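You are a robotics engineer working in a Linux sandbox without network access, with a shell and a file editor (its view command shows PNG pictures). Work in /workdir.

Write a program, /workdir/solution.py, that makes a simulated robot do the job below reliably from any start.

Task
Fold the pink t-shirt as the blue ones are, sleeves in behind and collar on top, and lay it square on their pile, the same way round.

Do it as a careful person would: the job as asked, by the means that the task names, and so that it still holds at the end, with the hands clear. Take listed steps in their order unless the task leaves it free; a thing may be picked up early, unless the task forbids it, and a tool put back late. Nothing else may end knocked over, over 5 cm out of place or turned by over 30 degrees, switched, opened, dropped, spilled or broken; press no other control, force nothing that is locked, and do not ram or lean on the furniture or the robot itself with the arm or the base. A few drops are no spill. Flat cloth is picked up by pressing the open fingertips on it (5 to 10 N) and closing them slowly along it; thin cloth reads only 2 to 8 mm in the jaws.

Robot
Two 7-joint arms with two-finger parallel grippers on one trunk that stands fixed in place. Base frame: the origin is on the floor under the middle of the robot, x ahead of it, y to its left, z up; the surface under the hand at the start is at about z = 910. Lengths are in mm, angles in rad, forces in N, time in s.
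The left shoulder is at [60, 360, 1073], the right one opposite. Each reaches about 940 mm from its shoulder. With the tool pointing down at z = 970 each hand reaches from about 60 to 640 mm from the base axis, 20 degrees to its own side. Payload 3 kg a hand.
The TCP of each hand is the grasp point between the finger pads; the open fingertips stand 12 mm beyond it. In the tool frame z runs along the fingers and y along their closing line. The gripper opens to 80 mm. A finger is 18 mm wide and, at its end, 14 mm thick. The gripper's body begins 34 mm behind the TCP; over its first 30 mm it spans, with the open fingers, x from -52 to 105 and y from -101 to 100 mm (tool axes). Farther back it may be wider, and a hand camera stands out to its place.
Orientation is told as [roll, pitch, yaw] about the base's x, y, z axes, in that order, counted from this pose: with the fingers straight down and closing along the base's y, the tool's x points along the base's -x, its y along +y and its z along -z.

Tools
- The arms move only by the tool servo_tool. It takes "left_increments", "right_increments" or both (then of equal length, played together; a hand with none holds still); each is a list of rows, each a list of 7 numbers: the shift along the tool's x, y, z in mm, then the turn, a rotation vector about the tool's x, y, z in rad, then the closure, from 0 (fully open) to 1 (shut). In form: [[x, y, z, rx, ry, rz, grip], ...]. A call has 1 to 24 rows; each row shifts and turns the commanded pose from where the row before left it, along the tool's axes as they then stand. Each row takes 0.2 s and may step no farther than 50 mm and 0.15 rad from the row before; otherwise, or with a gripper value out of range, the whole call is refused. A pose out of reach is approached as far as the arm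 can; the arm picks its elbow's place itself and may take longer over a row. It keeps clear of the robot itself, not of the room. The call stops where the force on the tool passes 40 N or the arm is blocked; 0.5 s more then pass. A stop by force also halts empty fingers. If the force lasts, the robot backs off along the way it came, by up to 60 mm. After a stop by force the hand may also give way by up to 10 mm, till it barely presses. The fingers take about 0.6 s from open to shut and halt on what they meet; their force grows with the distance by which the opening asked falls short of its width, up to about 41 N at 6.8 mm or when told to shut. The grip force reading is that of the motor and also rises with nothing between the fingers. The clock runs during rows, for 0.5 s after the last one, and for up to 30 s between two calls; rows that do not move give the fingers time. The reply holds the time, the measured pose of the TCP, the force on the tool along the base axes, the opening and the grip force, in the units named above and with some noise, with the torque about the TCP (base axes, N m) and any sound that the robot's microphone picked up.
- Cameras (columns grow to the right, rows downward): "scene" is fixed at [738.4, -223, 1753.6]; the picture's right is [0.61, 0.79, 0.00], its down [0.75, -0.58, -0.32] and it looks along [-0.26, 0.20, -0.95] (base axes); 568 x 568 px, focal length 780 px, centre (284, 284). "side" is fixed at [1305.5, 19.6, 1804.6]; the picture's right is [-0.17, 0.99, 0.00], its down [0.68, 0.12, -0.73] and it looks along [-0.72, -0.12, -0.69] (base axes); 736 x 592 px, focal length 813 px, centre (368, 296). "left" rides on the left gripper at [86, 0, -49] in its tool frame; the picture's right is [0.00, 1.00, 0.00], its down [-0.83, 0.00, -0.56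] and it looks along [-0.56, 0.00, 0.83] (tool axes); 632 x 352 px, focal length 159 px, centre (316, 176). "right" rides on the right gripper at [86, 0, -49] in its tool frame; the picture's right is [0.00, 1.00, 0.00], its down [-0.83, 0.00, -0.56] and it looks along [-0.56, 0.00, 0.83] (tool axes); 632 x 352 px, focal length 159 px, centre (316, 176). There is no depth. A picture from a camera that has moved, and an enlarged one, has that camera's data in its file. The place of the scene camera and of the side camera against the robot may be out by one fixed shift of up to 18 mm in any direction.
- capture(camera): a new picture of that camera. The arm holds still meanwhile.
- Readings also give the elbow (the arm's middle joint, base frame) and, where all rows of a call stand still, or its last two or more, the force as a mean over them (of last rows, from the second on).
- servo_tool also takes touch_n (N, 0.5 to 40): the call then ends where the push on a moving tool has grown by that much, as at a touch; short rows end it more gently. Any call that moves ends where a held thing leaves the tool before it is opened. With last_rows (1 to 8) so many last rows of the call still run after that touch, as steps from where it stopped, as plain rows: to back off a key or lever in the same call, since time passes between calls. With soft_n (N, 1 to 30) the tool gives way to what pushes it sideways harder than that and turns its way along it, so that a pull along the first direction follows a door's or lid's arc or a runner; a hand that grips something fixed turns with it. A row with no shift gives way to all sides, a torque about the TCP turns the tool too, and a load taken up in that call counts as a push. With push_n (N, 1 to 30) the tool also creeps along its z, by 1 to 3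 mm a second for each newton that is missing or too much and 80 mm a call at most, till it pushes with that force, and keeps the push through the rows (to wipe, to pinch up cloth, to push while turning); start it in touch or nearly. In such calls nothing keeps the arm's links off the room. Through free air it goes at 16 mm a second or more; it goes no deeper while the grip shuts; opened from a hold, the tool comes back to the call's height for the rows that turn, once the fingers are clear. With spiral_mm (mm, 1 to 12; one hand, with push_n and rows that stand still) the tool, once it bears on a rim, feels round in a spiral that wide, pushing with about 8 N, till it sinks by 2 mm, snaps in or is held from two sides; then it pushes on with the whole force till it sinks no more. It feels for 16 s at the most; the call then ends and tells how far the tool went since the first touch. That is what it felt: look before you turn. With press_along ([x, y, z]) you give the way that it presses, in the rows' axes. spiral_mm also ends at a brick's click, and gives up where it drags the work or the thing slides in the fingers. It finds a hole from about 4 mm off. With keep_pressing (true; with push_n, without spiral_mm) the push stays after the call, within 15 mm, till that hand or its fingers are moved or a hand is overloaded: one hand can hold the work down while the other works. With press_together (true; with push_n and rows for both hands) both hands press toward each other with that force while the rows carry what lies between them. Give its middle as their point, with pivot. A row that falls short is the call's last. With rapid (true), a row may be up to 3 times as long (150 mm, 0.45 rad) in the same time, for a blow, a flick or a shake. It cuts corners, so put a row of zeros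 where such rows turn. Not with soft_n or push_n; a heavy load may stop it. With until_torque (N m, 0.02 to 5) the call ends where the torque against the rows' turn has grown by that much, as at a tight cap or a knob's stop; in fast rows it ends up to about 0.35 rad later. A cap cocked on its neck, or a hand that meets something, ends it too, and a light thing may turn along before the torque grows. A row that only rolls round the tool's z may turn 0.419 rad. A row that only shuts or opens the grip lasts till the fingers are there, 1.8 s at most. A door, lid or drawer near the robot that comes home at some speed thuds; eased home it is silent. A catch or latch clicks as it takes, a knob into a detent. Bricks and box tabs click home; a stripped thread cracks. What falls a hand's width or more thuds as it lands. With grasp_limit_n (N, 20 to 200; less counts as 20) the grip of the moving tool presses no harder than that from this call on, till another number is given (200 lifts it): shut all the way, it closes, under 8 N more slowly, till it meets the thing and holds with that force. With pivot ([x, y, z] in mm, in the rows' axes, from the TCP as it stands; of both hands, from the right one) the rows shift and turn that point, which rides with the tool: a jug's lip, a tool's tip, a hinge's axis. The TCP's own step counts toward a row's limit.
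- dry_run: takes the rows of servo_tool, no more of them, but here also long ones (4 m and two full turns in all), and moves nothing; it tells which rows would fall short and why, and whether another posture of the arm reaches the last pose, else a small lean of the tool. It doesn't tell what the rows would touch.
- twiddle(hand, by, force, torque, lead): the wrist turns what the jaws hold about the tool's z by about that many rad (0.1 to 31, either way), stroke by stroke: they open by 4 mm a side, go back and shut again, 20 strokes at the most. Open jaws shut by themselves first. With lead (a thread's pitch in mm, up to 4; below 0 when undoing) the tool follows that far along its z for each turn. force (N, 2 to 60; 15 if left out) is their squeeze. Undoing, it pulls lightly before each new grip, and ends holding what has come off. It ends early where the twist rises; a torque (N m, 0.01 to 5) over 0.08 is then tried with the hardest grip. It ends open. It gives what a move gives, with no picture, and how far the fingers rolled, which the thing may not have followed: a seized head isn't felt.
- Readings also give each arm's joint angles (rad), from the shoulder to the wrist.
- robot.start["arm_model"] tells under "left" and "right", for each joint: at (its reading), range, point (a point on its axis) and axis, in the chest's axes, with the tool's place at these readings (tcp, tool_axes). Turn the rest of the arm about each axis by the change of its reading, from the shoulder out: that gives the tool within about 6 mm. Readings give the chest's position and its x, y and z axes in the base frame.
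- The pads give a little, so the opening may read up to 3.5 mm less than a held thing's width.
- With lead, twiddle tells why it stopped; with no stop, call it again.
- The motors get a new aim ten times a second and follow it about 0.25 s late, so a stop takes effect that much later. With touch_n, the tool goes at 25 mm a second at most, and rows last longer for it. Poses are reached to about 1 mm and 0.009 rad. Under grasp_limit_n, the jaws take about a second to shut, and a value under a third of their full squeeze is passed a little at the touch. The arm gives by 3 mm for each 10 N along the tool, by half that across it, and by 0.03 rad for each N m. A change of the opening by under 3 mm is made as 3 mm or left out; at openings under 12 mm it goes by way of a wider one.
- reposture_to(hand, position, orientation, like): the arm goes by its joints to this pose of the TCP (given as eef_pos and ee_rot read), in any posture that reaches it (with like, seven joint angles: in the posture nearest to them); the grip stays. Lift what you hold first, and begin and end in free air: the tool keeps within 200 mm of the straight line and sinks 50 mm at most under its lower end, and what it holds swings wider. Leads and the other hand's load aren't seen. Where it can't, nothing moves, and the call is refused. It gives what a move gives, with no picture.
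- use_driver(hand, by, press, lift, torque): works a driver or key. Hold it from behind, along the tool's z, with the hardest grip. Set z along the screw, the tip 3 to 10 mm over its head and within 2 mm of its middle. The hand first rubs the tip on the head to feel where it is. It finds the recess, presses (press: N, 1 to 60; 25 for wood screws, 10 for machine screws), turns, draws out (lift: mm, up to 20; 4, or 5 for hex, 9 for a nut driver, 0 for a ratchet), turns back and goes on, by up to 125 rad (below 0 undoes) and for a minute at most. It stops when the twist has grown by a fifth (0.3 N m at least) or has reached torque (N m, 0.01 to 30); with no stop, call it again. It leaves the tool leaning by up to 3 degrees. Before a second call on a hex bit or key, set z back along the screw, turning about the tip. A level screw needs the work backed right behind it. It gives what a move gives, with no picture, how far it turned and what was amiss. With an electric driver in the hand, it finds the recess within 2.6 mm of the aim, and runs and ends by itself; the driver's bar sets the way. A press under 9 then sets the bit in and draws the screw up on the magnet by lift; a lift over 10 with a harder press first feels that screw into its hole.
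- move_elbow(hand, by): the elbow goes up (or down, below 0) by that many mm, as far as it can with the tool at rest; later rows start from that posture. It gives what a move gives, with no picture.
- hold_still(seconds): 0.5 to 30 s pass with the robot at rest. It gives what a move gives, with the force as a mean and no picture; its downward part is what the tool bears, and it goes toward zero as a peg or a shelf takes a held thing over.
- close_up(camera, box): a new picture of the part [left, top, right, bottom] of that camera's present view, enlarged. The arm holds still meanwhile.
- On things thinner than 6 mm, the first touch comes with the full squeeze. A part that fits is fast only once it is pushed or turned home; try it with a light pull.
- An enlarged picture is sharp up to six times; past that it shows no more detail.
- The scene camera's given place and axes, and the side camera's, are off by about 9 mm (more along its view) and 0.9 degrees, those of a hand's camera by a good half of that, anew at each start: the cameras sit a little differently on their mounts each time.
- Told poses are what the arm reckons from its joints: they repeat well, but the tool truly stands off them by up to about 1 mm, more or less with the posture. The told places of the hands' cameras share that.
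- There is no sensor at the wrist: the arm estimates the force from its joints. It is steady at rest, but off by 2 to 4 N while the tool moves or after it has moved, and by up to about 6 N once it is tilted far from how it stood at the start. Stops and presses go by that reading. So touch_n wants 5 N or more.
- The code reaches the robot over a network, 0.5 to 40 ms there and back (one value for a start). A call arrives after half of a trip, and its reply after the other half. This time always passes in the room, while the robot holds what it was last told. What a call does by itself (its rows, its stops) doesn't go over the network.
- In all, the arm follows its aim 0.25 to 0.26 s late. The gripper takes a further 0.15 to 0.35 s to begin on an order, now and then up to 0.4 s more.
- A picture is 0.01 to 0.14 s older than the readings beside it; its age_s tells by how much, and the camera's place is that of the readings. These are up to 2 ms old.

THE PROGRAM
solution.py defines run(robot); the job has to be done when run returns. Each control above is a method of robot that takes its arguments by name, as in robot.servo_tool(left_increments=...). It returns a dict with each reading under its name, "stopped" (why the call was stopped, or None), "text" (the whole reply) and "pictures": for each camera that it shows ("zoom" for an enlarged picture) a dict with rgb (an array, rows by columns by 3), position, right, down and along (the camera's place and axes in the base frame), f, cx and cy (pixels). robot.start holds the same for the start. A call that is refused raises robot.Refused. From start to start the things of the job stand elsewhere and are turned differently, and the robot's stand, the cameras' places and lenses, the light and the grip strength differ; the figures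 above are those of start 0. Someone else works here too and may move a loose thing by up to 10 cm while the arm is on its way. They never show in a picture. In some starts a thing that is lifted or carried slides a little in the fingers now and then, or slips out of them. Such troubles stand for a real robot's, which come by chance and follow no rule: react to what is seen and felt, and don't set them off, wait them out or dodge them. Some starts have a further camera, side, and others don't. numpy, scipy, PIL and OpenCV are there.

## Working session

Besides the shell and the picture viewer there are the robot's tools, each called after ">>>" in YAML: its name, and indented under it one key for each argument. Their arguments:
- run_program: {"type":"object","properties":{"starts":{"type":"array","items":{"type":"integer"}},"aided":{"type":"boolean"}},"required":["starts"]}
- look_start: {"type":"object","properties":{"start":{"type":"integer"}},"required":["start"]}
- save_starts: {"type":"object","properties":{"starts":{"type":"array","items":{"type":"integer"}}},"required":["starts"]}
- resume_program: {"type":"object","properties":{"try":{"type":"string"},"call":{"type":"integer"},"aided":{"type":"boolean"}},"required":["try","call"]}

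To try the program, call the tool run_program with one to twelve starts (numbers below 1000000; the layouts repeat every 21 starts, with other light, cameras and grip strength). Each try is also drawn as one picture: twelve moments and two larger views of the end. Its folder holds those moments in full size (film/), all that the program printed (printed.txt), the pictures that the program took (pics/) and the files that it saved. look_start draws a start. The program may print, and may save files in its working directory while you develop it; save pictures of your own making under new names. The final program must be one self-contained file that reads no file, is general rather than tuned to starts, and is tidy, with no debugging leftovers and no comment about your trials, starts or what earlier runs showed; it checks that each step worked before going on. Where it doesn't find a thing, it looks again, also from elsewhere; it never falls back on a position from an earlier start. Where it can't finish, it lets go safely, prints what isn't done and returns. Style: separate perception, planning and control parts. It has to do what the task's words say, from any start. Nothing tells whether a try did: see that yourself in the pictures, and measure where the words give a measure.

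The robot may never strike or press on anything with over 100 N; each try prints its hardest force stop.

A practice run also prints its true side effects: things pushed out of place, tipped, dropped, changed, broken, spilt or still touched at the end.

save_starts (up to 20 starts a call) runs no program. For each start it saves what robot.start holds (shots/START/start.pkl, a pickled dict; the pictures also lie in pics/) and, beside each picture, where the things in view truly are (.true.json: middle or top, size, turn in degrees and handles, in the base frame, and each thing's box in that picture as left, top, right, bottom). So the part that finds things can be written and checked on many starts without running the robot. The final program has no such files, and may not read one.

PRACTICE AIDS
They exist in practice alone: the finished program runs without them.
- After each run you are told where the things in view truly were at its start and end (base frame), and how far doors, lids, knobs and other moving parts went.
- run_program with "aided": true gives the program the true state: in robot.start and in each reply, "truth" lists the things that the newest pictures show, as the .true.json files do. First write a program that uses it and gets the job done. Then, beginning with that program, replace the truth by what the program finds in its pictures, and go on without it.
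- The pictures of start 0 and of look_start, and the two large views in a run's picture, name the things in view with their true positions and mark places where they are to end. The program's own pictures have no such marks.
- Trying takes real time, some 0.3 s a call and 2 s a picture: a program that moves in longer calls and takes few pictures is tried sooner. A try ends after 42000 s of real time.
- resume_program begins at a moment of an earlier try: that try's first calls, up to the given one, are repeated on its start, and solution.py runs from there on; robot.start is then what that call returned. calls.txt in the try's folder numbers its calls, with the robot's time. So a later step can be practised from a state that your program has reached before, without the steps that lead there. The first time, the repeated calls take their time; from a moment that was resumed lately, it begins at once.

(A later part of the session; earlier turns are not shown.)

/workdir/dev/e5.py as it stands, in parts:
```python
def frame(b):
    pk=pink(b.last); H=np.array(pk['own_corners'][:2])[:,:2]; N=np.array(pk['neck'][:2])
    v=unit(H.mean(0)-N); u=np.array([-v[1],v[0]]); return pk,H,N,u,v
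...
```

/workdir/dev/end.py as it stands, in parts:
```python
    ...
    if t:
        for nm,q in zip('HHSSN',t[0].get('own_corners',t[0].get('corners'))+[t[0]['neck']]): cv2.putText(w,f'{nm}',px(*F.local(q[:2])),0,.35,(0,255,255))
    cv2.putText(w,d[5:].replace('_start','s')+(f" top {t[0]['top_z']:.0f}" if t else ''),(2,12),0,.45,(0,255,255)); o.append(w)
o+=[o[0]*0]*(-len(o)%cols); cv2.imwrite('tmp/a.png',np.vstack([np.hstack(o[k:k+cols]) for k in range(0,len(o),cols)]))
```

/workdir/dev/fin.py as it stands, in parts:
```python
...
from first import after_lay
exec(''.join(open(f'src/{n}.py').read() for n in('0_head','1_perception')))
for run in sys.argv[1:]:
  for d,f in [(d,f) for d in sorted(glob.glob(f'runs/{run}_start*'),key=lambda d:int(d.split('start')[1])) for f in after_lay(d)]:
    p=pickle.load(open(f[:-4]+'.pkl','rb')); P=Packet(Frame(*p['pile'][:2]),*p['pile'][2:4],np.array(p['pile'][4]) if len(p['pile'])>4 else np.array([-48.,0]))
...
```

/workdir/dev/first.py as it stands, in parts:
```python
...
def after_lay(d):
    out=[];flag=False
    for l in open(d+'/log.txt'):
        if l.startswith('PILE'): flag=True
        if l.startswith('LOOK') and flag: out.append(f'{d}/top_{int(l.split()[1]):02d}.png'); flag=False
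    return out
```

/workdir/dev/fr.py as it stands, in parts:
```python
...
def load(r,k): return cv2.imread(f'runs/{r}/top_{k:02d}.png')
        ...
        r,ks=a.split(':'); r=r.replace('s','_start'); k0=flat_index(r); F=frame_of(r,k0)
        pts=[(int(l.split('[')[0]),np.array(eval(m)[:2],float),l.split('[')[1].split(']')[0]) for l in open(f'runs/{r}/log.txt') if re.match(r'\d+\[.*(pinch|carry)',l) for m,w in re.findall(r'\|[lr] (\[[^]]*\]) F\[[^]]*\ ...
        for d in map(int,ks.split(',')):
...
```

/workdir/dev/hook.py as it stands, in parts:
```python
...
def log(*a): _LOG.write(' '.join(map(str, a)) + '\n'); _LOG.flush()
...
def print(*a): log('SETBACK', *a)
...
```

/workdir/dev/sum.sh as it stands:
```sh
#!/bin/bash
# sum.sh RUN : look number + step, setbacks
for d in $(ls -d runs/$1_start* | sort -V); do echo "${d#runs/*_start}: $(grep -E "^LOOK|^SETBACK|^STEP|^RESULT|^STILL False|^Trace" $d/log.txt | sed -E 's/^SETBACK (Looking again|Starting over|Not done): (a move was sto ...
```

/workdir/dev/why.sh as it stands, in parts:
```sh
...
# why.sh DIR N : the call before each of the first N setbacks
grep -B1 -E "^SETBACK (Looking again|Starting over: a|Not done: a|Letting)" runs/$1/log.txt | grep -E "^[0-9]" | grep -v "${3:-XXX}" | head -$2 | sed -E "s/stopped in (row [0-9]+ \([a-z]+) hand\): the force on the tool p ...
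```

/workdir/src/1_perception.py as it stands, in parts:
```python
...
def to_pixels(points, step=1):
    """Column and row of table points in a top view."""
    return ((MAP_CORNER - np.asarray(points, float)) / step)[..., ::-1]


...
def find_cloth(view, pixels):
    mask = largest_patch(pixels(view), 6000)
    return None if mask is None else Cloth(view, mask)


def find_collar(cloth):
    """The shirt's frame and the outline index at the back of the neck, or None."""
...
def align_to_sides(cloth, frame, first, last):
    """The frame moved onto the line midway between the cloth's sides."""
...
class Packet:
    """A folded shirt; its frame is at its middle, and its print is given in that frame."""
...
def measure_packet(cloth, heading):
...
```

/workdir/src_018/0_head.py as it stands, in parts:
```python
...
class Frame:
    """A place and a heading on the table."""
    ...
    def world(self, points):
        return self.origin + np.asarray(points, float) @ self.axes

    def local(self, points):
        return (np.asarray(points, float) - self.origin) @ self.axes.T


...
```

```bash
cd /workdir && cat dev/first.py && python3 dev/fin.py 018 019 && cat > dev/pk.py <<'EOF'
"""pk.py RUN..: the packet on the table before the lay-down, pinches, and the result"""
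import sys,pickle,glob,re
from first import after_lay
exec(''.join(open(f'src/{n}.py').read() for n in('0_head','1_perception')))
o=[];sc=1.5
for run in sys.argv[1:]:
  for d in sorted(glob.glob(f'runs/{run}_start*'),key=lambda d:int(d.split('start')[1])):
    for f in after_lay(d)[:1]:
      k=int(f[-6:-4]); p=pickle.load(open(f[:-4]+'.pkl','rb')); q=pickle.load(open(f'{d}/top_{k-1:02d}.pkl','rb'))
      L=[l for l in open(d+'/log.txt') if re.match(r'\d+\[',l) and q['call']<int(l.split('[')[0])<p['call']]
      pin=[l for l in L if 'pinch]' in l.split(' ')[0]][-1]
      pts=[(np.array(eval(m),float),float(w)) for m,w in re.findall(r'\|[lr] (\[[^]]*\]) F\[[^]]*\] ([\d.]+)',pin)]
      im=cv2.imread(f'{d}/top_{k-1:02d}.png'); c=find_cloth(im[...,::-1].astype('f4'),pink_pixels)
      s=find_cloth(cv2.imread(f'{d}/top_{k-2:02d}.png')[...,::-1].astype('f4'),pink_pixels)
      F0=Frame(*q['place']); col=find_collar(s); F0=align_to_sides(s,col[0] if col else F0,60,380)
      pk=measure_packet(c,F0.heading); F=Frame(pk.frame.origin,F0.heading)
      P=Packet(Frame(*p['pile'][:2]),*p['pile'][2:4]); r=measure_packet(find_cloth(cv2.imread(f)[...,::-1].astype('f4'),pink_pixels),P.frame.heading)
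      t=[t for t in q['truth'] if 'pink' in t['name']][0]; S=np.array(t['own_corners'])[2:,:2]
      a,b=F.local(pts[0][0][:2]),F.local(pts[1][0][:2])
      print(d[5:].replace('_start','s'),'res deg %.1f'%np.degrees(r.frame.heading-P.frame.heading),P.frame.local(r.frame.origin).round(),'L %.0f/%.0f'%(pk.length,r.length),'pk deg %.1f'%np.degrees(pk.frame.heading-F.heading),'pinch',a.round(),b.round(),'line deg %.1f'%np.degrees(np.arctan2(b[0]-a[0],a[1]-b[1])),'w',pts[0][1],pts[1][1],'neck',F.local(t['neck'][:2]).round(),'z',pts[0][0][2],pts[1][0][2])
      U,V=np.meshgrid(np.arange(130,-130,-sc),np.arange(140,-140,-sc)); M=to_pixels(F.world(np.dstack([V,U]))).astype('f4'); w=cv2.remap(im,M[...,0],M[...,1],1)
      for v in(a,b): cv2.circle(w,(int((130-v[1])/sc),int((140-v[0])/sc)),3,(0,255,255),-1)
      cv2.putText(w,d[5:].replace('_start','s')+' %.0f'%np.degrees(r.frame.heading-P.frame.heading),(2,12),0,.45,(0,255,255)); o.append(w)
cols=7; o+=[o[0]*0]*(-len(o)%cols); cv2.imwrite('tmp/a.png',np.vstack([np.hstack(o[k:k+cols]) for k in range(0,len(o),cols)]))
EOF
python3 dev/pk.py 018 019
```

```text
"""helper: files of the looks taken right after a lay-down"""
import re
def after_lay(d):
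    out=[];flag=False
    for l in open(d+'/log.txt'):
        if l.startswith('PILE'): flag=True
        if l.startswith('LOOK') and flag: out.append(f'{d}/top_{int(l.split()[1]):02d}.png'); flag=False
    return out
018s1 235x194 off [-3  5] 5deg pile [-2  0] out 5 fill 0.93 fl [-150   -1] cr 0.001 988.0 []
018s4 231x186 off [-3  5] 3deg pile [ 0 -1] out 5 fill 0.95 fl [-142    4] cr 0.011 997.0 []
018s7 226x190 off [2 7] -0deg pile [-6 -3] out 5 fill 0.94 fl [-143    3] cr 0.018 989.0 []
018s8 235x197 off [-5  2] 2deg pile [-5 -1] out 9 fill 0.95 fl [-141   -3] cr 0.011 996.0 []
018s12 233x185 off [ 7 -2] 1deg pile [-3  0] out 6 fill 0.95 fl [-132   -2] cr 0.000 996.0 []
018s13 229x191 off [-2 10] 2deg pile [-3 -2] out 8 fill 0.95 fl [-140    1] cr 0.001 990.0 []
018s14 240x202 off [1 7] 4deg pile [-7 -2] out 3 fill 0.92 fl [-137    6] cr 0.002 990.0 []
018s15 234x204 off [ 3 -2] 4deg pile [-4  1] out 6 fill 0.92 fl [-136   23] cr 0.005 994.0 ['its collar i']
018s16 240x195 off [-1 11] 4deg pile [-1 -2] out 11 fill 0.87 fl [-151   14] cr 0.026 991.0 ['it is crease']
018s16 238x191 off [5 3] -1deg pile [-5 -2] out 6 fill 0.95 fl [-141    0] cr 0.003 991.0 []
018s17 222x187 off [-8  7] 4deg pile [-4 -2] out 3 fill 0.95 fl [-139   -6] cr 0.004 993.0 []
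018s18 227x192 off [-1  0] 1deg pile [-4  1] out 3 fill 0.93 fl [-146    2] cr 0.004 989.0 []
018s19 232x188 off [ 3 -5] -0deg pile [-5  1] out 3 fill 0.95 fl [-137    6] cr 0.000 994.0 []
019s21 229x185 off [-1 -8] -1deg pile [-2  0] out 6 fill 0.94 fl [-142    0] cr 0.002 994.0 []
019s23 244x186 off [-3  9] 6deg pile [-5  0] out 2 fill 0.91 fl [-153    3] cr 0.003 991.0 ['it is not sq']
019s24 243x196 off [-3  2] 1deg pile [-3 -1] out 7 fill 0.92 fl [-141   13] cr 0.002 989.0 []
019s26 239x188 off [7 0] -3deg pile [-7 -1] out 7 fill 0.95 fl [-143    0] cr 0.002 990.0 []
019s27 243x188 off [-6  4] 2deg pile [ 2 -1] out 4 fill 0.93 fl [-145    0] cr 0.003 988.0 []
019s30 243x180 off [-1 12] 6deg pile [-7  0] out 4 fill 0.93 fl [-154    2] cr 0.002 991.0 ['it is not sq']
019s31 227x180 off [-4 -4] -4deg pile [-2  0] out 6 fill 0.95 fl [-153   -2] cr 0.003 990.0 []
019s36 231x196 off [2 7] 2deg pile [-5  0] out 6 fill 0.93 fl [-144   -1] cr 0.003 988.0 []
019s37 227x184 off [-2  0] -3deg pile [-5  0] out 4 fill 0.94 fl [-146    8] cr 0.008 993.0 []
018s1 res deg 4.7 [-4.  5.] L 216/235 pk deg 0.1 pinch [66. 75.] [ 68. -76.] line deg 0.9 w 8.0 7.0 neck [-94.  -4.] z 930.0 931.0
018s4 res deg 3.1 [-3.  4.] L 221/231 pk deg 1.4 pinch [68. 77.] [ 70. -74.] line deg 1.0 w 7.8 7.8 neck [-96.  -3.] z 929.0 930.0
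018s7 res deg 0.6 [-4.  4.] L 218/226 pk deg -1.3 pinch [65. 75.] [ 71. -76.] line deg 2.4 w 8.1 7.7 neck [-95.   2.] z 929.0 930.0
018s8 res deg 2.2 [-10.   1.] L 223/235 pk deg -0.8 pinch [77. 72.] [ 70. -78.] line deg -2.8 w 8.1 8.1 neck [-85.  -3.] z 930.0 931.0
018s12 res deg 0.3 [ 4. -2.] L 220/233 pk deg 2.8 pinch [67. 75.] [ 65. -77.] line deg -0.9 w 8.4 6.8 neck [-95. -18.] z 931.0 929.0
018s13 res deg 2.4 [-5.  9.] L 217/229 pk deg 0.9 pinch [68. 75.] [ 69. -76.] line deg 0.5 w 7.6 7.9 neck [-98.   4.] z 930.0 930.0
018s14 res deg 3.1 [-6.  4.] L 222/240 pk deg 1.7 pinch [69. 76.] [ 69. -76.] line deg -0.0 w 8.3 7.9 neck [-93.  -3.] z 929.0 931.0
018s15 res deg 3.7 [-1. -1.] L 224/234 pk deg -9.5 pinch [76. 73.] [ 46. -75.] line deg -11.5 w 8.0 7.2 neck [-96.   6.] z 929.0 930.0
018s16 res deg 3.7 [-2.  9.] L 219/240 pk deg -0.6 pinch [66. 68.] [ 73. -67.] line deg 3.0 w 8.3 8.6 neck [-95.   2.] z 930.0 932.0
018s17 res deg 3.1 [-13.   5.] L 219/222 pk deg -0.9 pinch [68. 75.] [ 68. -77.] line deg 0.1 w 8.2 8.6 neck [-90.  -2.] z 930.0 929.0
018s18 res deg 1.1 [-5.  1.] L 216/227 pk deg -0.8 pinch [69. 74.] [ 69. -76.] line deg -0.0 w 7.1 8.8 neck [-92.   1.] z 930.0 930.0
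018s19 res deg -0.4 [-2. -5.] L 221/232 pk deg 1.1 pinch [70. 73.] [ 69. -77.] line deg -0.3 w 8.8 7.2 neck [-97.  -4.] z 930.0 930.0
019s21 res deg -1.5 [-3. -8.] L 221/229 pk deg 0.3 pinch [75. 75.] [ 68. -77.] line deg -2.5 w 8.2 8.2 neck [-95.   3.] z 930.0 929.0
019s23 res deg 6.2 [-8. 10.] L 219/244 pk deg -1.7 pinch [64. 76.] [ 72. -76.] line deg 2.9 w 7.7 7.9 neck [-97.   0.] z 930.0 930.0
019s24 res deg 0.7 [-5.  1.] L 222/243 pk deg -2.3 pinch [73. 73.] [ 66. -79.] line deg -2.5 w 8.1 7.8 neck [-94.   5.] z 931.0 931.0
019s26 res deg -2.6 [ 0. -1.] L 221/239 pk deg 2.0 pinch [71. 79.] [ 73. -72.] line deg 0.9 w 7.8 7.8 neck [-98.  -2.] z 930.0 931.0
019s27 res deg 2.3 [-4.  3.] L 219/243 pk deg -0.8 pinch [70. 75.] [ 71. -76.] line deg 0.2 w 8.1 8.1 neck [-97.   5.] z 931.0 929.0
019s30 res deg 6.3 [-7. 12.] L 225/243 pk deg -1.4 pinch [67. 75.] [ 73. -75.] line deg 2.5 w 8.6 8.0 neck [-102.    8.] z 932.0 929.0
019s31 res deg -3.5 [-6. -4.] L 222/227 pk deg -0.7 pinch [75. 72.] [ 69. -73.] line deg -2.3 w 8.4 8.0 neck [-90.   1.] z 930.0 931.0
019s36 res deg 2.3 [-3.  7.] L 217/231 pk deg -2.2 pinch [67. 72.] [ 68. -79.] line deg 0.6 w 9.1 8.4 neck [-92.   3.] z 930.0 930.0
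019s37 res deg -2.1 [-6. -0.] L 215/227 pk deg -2.3 pinch [69. 73.] [ 67. -79.] line deg -0.5 w 8.5 8.5 neck [-92.   8.] z 931.0 930.0
```

```bash
cd /workdir && dev/sum.sh 019 | cut -c1-420; grep -h -B1 "robot's body" runs/01[89]_start*/log.txt | grep -E "^[0-9]" | cut -c1-330 | head -6; echo; grep -h "meet the other" runs/019_start*/log.txt | grep -E "^[0-9]" | sed -E 's/ t=[0-9.]+ w=[0-9]+//; s/F\[[^]]*\]//g; s/\[.stops.*//; s/\[.row.*//' | awk '!s[substr($0,index($0,"["),90)]++' | cut -c1-200 | head -14
```

```text
21:  1pu 2sh 3sh 4he 5 6 7 8 9 10<good>[FORCED.] 11ha[fingers closed on noth] 12ha[stopped in row 1 (righ] 13ha[fingers closed on noth] 14ha 15si 16he 17ha[fingers closed on noth] 18ha 19si 20si 21sh 22ha[wall cap.]
23:  1pu 2sh 3sh 4he 5sh 6he 7 8 9 10 11 12<the shirt lies on the pile, but it is not square on the pile>[shirt lies on the pile] 13ha 14si 15he 16sh 17 18 19[a move fell short.] 20[a move fell short.] 21[wall cap.]
24:  1pu 2sh 3sh 4he 5 6 7 8 9 10<good>[FORCED.] 11ha 12si 13sh 14sh 15ha 16si 17he[wall cap.]
26:  1pu 2sh 3sh 4he 5sh 6 7 8 9 10 11<good>[FORCED.] 12ha[fingers closed on noth] 13ha[fingers closed on noth] 14ha[fingers closed on noth] 15ha[fingers closed on noth] 16ha[fingers closed on noth] 17ha[fingers closed on noth] 18ha 19si 20si 21si 22si 23ha[fingers closed on noth] 24ha[fingers closed on noth][wall cap.]
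27:  1pu 2sh 3he 4 5 6 7 8<good>[FORCED.] 9ha[fingers closed on noth] 10ha[fingers closed on noth] 11ha[fingers closed on noth] 12ha[fingers closed on noth] 13ha[fingers closed on noth] 14ha 15si[stopped in row 6 (left] 16si[stopped in row 6 (left] 17si[stopped in row 6 (left] 18si[wall cap.]
28:  1pu 2sh 3sh 4he 5 6 7[INJECTED slip.] 8[sides do not lie strai] 9ha[fingers closed on noth] 10ha 11si 12si 13sh 14sh 15he 16sh 17 18 19 20 21 22[wall cap.]
30:  1pu 2sh 3he 4 5 6 7 8<the shirt lies on the pile, but it is not square on the pile>[shirt lies on the pile] 9ha 10si 11si 12he 13sh 14ha 15sh[fingers closed on noth] 16sh 17si[wall cap.]
31:  1pu 2si 3si 4ha 5si 6sh[a move fell short.] 7sh[a move fell short.] 8sh[INJECTED slip.] 9si 10sh 11 12 13 14 15<good>[The pink t-shirt is fo]
32:  1pu 2sh 3he[INJECTED slip.] 4si 5he[a move fell short.] 6he[a move fell short.] 7he[a move fell short.] 8he[a move fell short.] 9he[a move fell short.] 10he[a move fell short.] 11he[a move fell short.] 12he[a move fell short.] 13he[a move fell short.] 14he[a move fell short.] 15he[a move fell short.] 16he[a move fell short.] 17he[a move fell short.] 18he[a move fell short.] 19he[a move fell short.] 20he[a move f
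34:  1pu 2sh 3sh 4he 5he 6he 7si 8he 9he 10sh 11he 12he 13 14 15 16[INJECTED slip.][wall cap.]
36:  1pu 2sh 3sh 4he 5sh 6he 7 8 9 10 11 12<good>[FORCED.] 13ha[stopped in row 1 (righ][a move fell short.][a move fell short.]
37:  1pu 2sh 3he 4 5 6 7 8<good>[FORCED.] 9ha 10si 11si 12sh 13sh 14he[a move fell short.] 15he 16he 17 18 19 20[wall cap.]
305[brush_in/hover] t=483.2 w=6655  |l [322, -90, 1077] F[1, 1, -1] 31.4 |r [429, -520, 1249] F[0, -1, 0] 31.7 ["left hand out of reach, approached as far as the arm can: row 12 (row 12: the arm would meet the robot's body; short by 19.0 mm and 0.14 rad)"]
310[brush_in/hover] t=490.2 w=6669  |l [329, -90, 1076] F[0, 0, -1] 33.6 |r [431, -519, 1248] F[0, -2, 0] 31.7 ["left hand out of reach, approached as far as the arm can: row 12 (row 12: the arm would meet the robot's body; short by 18.0 mm and 0.14 rad)"]

264[lay_from_shoulders/carry]  |l [315, -113, 940]  3.5 |r [394, -330, 934]  4.5 ['left hand out of reach, approached as far as the arm can: row 6 (row 6: the arm would meet the other arm; short by 14
93[take/hover]  |l [524, -119, 1057]  48.3 |r [765, -212, 1003]  47.9 ['left hand out of reach, approached as far as the arm can: row 7 (row 7: the arm would meet the other arm; short by 69.0 mm and 0
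100[take/hover]  |l [523, -134, 1033]  48.3 |r [765, -211, 1003]  47.9 ['left hand out of reach, approached as far as the arm can: row 7 (row 7: the arm would meet the other arm; short by 41.0 mm and 
107[take/hover]  |l [524, -153, 1014]  48.3 |r [765, -212, 1004]  47.9 ['left hand out of reach, approached as far as the arm can: row 7 (row 7: the arm would meet the other arm; short by 14.0 mm and 
81[take/hover]  |l [538, -142, 1074]  47.7 |r [802, -203, 1001]  48.0 ['left hand out of reach, approached as far as the arm can: row 7 (row 7: the arm would meet the other arm; short by 86.0 mm and 0
88[take/hover]  |l [538, -167, 1032]  47.7 |r [801, -207, 1002]  48.0 ['left hand out of reach, approached as far as the arm can: row 7 (row 7: the arm would meet the other arm; short by 38.0 mm and 0
95[take/hover]  |l [537, -182, 1012]  47.7 |r [802, -206, 1002]  48.0 ['left hand out of reach, approached as far as the arm can: row 7 (row 7: the arm would meet the other arm; short by 14.0 mm and 0
101[lift/carry]  |l [544, -186, 947]  2.8 |r [794, -193, 961]  3.4 ['left hand out of reach, approached as far as the arm can: row 1 (row 1: the arm would meet the other arm; short by 12.0 mm and 0.0 
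102[spread/let_go]  |l [544, -190, 966]  2.8 |r [794, -198, 978]  3.4 ['left hand out of reach, approached as far as the arm can: row 1 (row 1: the arm would meet the other arm; short by 5.0 mm and 0.
104[let_go/release]  |l [540, -192, 1002]  31.9 |r [798, -205, 1023]  32.5 ['left hand out of reach, approached as far as the arm can: row 8 (row 8: the arm would meet the other arm; short by 20.0 mm 
113[take/hover]  |l [523, -77, 1097]  31.9 |r [797, -261, 1075]  80.0 ['left hand out of reach, approached as far as the arm can: row 6 (row 6: the arm would meet the other arm; short by 79.0 mm and 0
120[take/hover]  |l [525, -82, 1096]  31.9 |r [790, -268, 1072]  80.0 ['left hand out of reach, approached as far as the arm can: row 6 (row 6: the arm would meet the other arm; short by 72.0 mm and 0
127[take/hover]  |l [523, -77, 1099]  31.9 |r [798, -266, 1071]  80.0 ['left hand out of reach, approached as far as the arm can: row 6 (row 6: the arm would meet the other arm; short by 79.0 mm and 0
134[take/hover]  |l [528, -82, 1096]  31.9 |r [795, -264, 1072]  80.0 ['left hand out of reach, approached as far as the arm can: row 6 (row 6: the arm would meet the other arm; short by 74.0 mm and 0
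```

View /workdir/tmp/a.png

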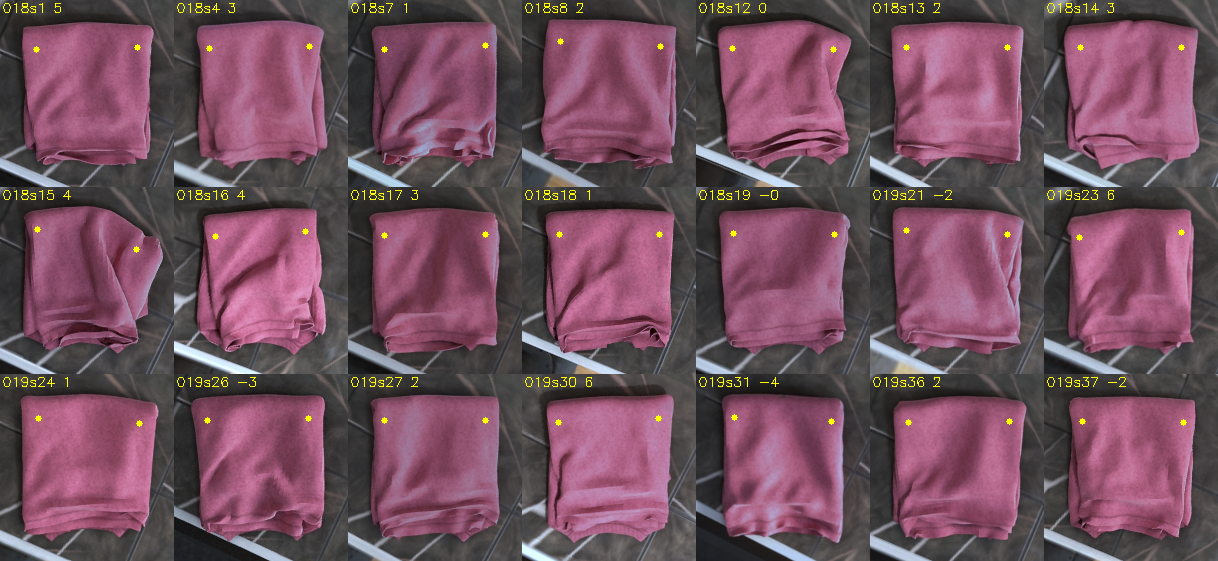

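```bash
cd /workdir && grep -E "^LOOK|^STEP" runs/019_start34/log.txt | head -26 | cut -c1-170; python3 dev/seq.py 200 6 620 $(for k in 02 03 04 05 06 07 08 09 10 11 12 13; do echo runs/019_start34/top_$k.png; done)
```

```text
LOOK 1 call 19 area 30226 collar False hem False flat False {'collar': 0, 'side': 0, 'corner': 0, 'hem': 0} -inf (0.2, 1033.0)
STEP pull
LOOK 2 call 30 area 57985 collar True hem False flat False {'collar': 471, 'side': 629, 'corner': 691, 'hem': 782} -inf (0.39, 983.0)
STEP shoulders
LOOK 3 call 41 area 58248 collar True hem False flat False {'collar': 84, 'side': 192, 'corner': 211, 'hem': 185} 53.0 (0.39, 981.0)
STEP shoulders
LOOK 4 call 55 area 101268 collar False hem False flat False {'collar': 0, 'side': 143, 'corner': 93, 'hem': 93} -inf (0.67, 948.0)
STEP hem
LOOK 5 call 72 area 113181 collar False hem False flat False {'collar': 10, 'side': 74, 'corner': 86, 'hem': 50} 155.0 (0.74, 941.0)
STEP hem
LOOK 6 call 88 area 117925 collar False hem False flat False {'collar': 23, 'side': 53, 'corner': 67, 'hem': 31} 186.0 (0.77, 951.0)
STEP hem
LOOK 7 call 105 area 111320 collar False hem False flat False {'collar': 9, 'side': 65, 'corner': 80, 'hem': 47} 139.0 (0.72, 955.0)
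STEP side
LOOK 8 call 123 area 104466 collar False hem True flat False {'collar': 71, 'side': 9, 'corner': 40, 'hem': 40} 156.0 (0.69, 946.0)
STEP hem
LOOK 9 call 139 area 102871 collar False hem True flat False {'collar': 78, 'side': 24, 'corner': 49, 'hem': 43} 133.0 (0.67, 948.0)
STEP hem
LOOK 10 call 156 area 135543 collar True hem True flat False {'collar': 8, 'side': 7, 'corner': 27, 'hem': 28} 213.0 (0.89, 945.0)
STEP shoulders
LOOK 11 call 174 area 140194 collar True hem True flat False {'collar': 10, 'side': 6, 'corner': 4, 'hem': 3} 176.0 (0.92, 940.0)
STEP hem
LOOK 12 call 192 area 128961 collar True hem True flat False {'collar': 63, 'side': 3, 'corner': 4, 'hem': 5} 209.0 (0.84, 943.0)
STEP hem
LOOK 13 call 211 area 139709 collar True hem True flat True {'collar': 3, 'side': 6, 'corner': 3, 'hem': 4} 189.0 (0.91, 940.0)
LOOK 14 call 229 area 114594 collar True hem False flat False {'collar': 15, 'side': 76, 'corner': 84, 'hem': 27} 183.0 (0.74, 945.0)
```

View /workdir/tmp/a.png

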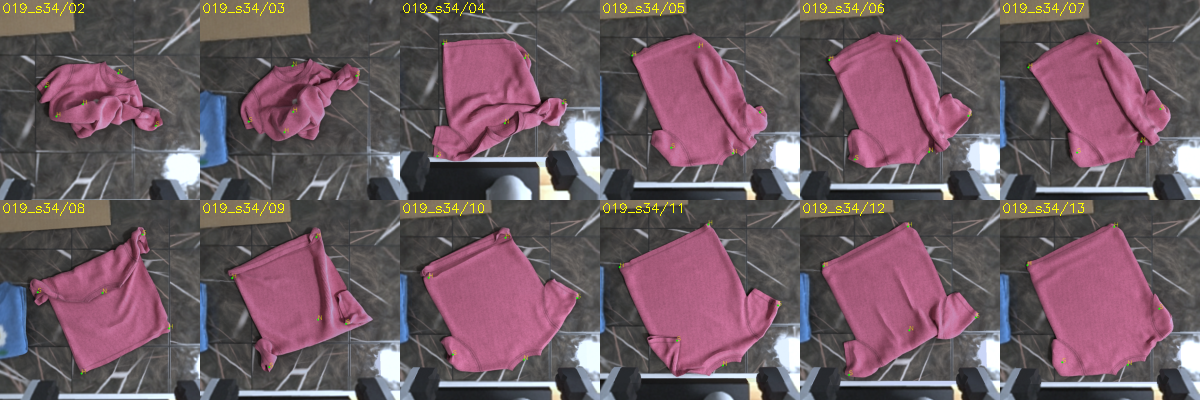

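```bash
cd /workdir && for s in 21 36; do grep -B5 -A2 -m1 "stopped in row 1 (righ" runs/019_start$s/log.txt | sed -E 's/ t=[0-9.]+ w=[0-9]+//; s/\|l \[[^|]*//' | cut -c1-260; grep ROOM runs/019_start$s/log.txt | cut -c1-200; done; for s in 26 27 23 37; do echo $s; grep -A400 "^RESULT" runs/019_start$s/log.txt | grep -E "take/pinch" | awk 'NR%3==0' | sed -E 's/ t=[0-9.]+ w=[0-9]+//; s/\|l \[[^|]*//' | cut -c1-70 | head -6; done
```

```text
171[take/hover]  |r [603, 50, 1044] F[0, -1, 0] 45.9 
STILL True 1.0 0.0
173[take/pinch]  |r [602, 52, 971] F[2, -1, 0] 45.9 
174[take/pinch]  |r [601, 52, 966] F[1, -1, 4] 46.2 
175[take/pinch]  |r [602, 52, 966] F[2, -2, 7] 6.5 
176[hang/draw_out] stopped in row 1 (right hand): the held thing left the tool; the commanded pose is now the measured one |r [602, 52, 991] F[2, 0, 0] 0.0 ['stopped in row 1 (right hand): the held thing left the tool; the commanded pose is now the measured on
SETBACK Looking again: a move was stopped: stopped in row 1 (right hand): the held thing left the tool; the commanded pose is now the measured one.
177[look_at_shirt/look]  |r [495, -258, 1292] F[0, 0, 0] 79.6 
ROOM 908.9623490862081 950.9623490862081 Packet(frame=Frame(origin=array([495.14711423,  96.98314282]), heading=np.float64(0.12013097965891374)), length=np.float64(223.18253590884635), width=180.0, fl
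202[take/hover]  |r [561, 183, 1046] F[1, 0, 0] 46.0 
STILL True 1.0 0.0
204[take/pinch]  |r [561, 183, 972] F[2, 0, 2] 46.0 
205[take/pinch]  |r [561, 182, 969] F[1, 0, 3] 46.0 
206[take/pinch]  |r [561, 183, 967] F[-1, 0, 7] 5.3 
207[hang/draw_out] stopped in row 1 (right hand): the held thing left the tool; the commanded pose is now the measured one |r [561, 182, 993] F[1, -1, 1] 0.0 ['stopped in row 1 (right hand): the held thing left the tool; the commanded pose is now the measured 
SETBACK Looking again: a move was stopped: stopped in row 1 (right hand): the held thing left the tool; the commanded pose is now the measured one.
208[look_at_shirt/look]  |r [452, -132, 1293] F[0, 0, -1] 80.2 
ROOM 909.7400046010847 952.7400046010847 Packet(frame=Frame(origin=array([452.88317482, 206.01475926]), heading=np.float64(0.08987963132826454)), length=np.float64(225.10157422516278), width=180.0, fl
26
176[take/pinch]  |r [550, 142, 967] F[0, 0, 7] 0.0 
186[take/pinch]  |r [552, 143, 967] F[-1, -1, 7] 0.0 
196[take/pinch]  |r [558, 142, 967] F[0, -1, 7] 0.0 
206[take/pinch]  |r [558, 142, 967] F[-1, -1, 8] 0.0 
216[take/pinch]  |r [563, 144, 967] F[-1, 1, 7] 0.0 
226[take/pinch]  |r [553, 180, 966] F[0, 0, 7] 0.0 
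27
148[take/pinch]  |r [593, 116, 967] F[0, -3, 8] 0.0 
158[take/pinch]  |r [600, 116, 967] F[2, 2, 7] 0.0 
168[take/pinch]  |r [595, 152, 966] F[1, -1, 6] 0.0 
178[take/pinch]  |r [599, 156, 966] F[0, 0, 8] 0.0 
188[take/pinch]  |r [600, 197, 966] F[1, -2, 8] 0.8 
198[take/pinch]  |r [599, 227, 969] F[0, -1, 7] 4.3 
23
203[take/pinch]  |r [531, 122, 967] F[-1, -2, 7] 6.5 
219[take/pinch]  |r [576, -413, 928] F[1, 1, 7] 3.6 
237[take/pinch]  |r [462, -103, 925] F[-1, -1, 8] 6.0 
256[take/pinch]  |r [463, -359, 925] F[0, -1, 6] 2.9 
273[take/pinch]  |r [430, -519, 1252] F[-1, -1, 0] 31.7 
280[take/pinch]  |r [698, -205, 926] F[0, -2, 7] 3.4 
37
145[take/pinch]  |r [554, 256, 967] F[-1, 0, 7] 1.6 
161[take/pinch]  |r [612, -386, 926] F[2, 0, 7] 3.5 
180[take/pinch]  |r [604, -228, 925] F[2, 1, 8] 3.0 
196[take/pinch]  |r [812, -196, 925] F[0, -3, 6] 2.5 
210[take/pinch]  |r [662, -238, 925] F[0, -1, 8] 3.0 
225[take/pinch]  |r [761, -197, 925] F[-1, 1, 7] 3.5 
```

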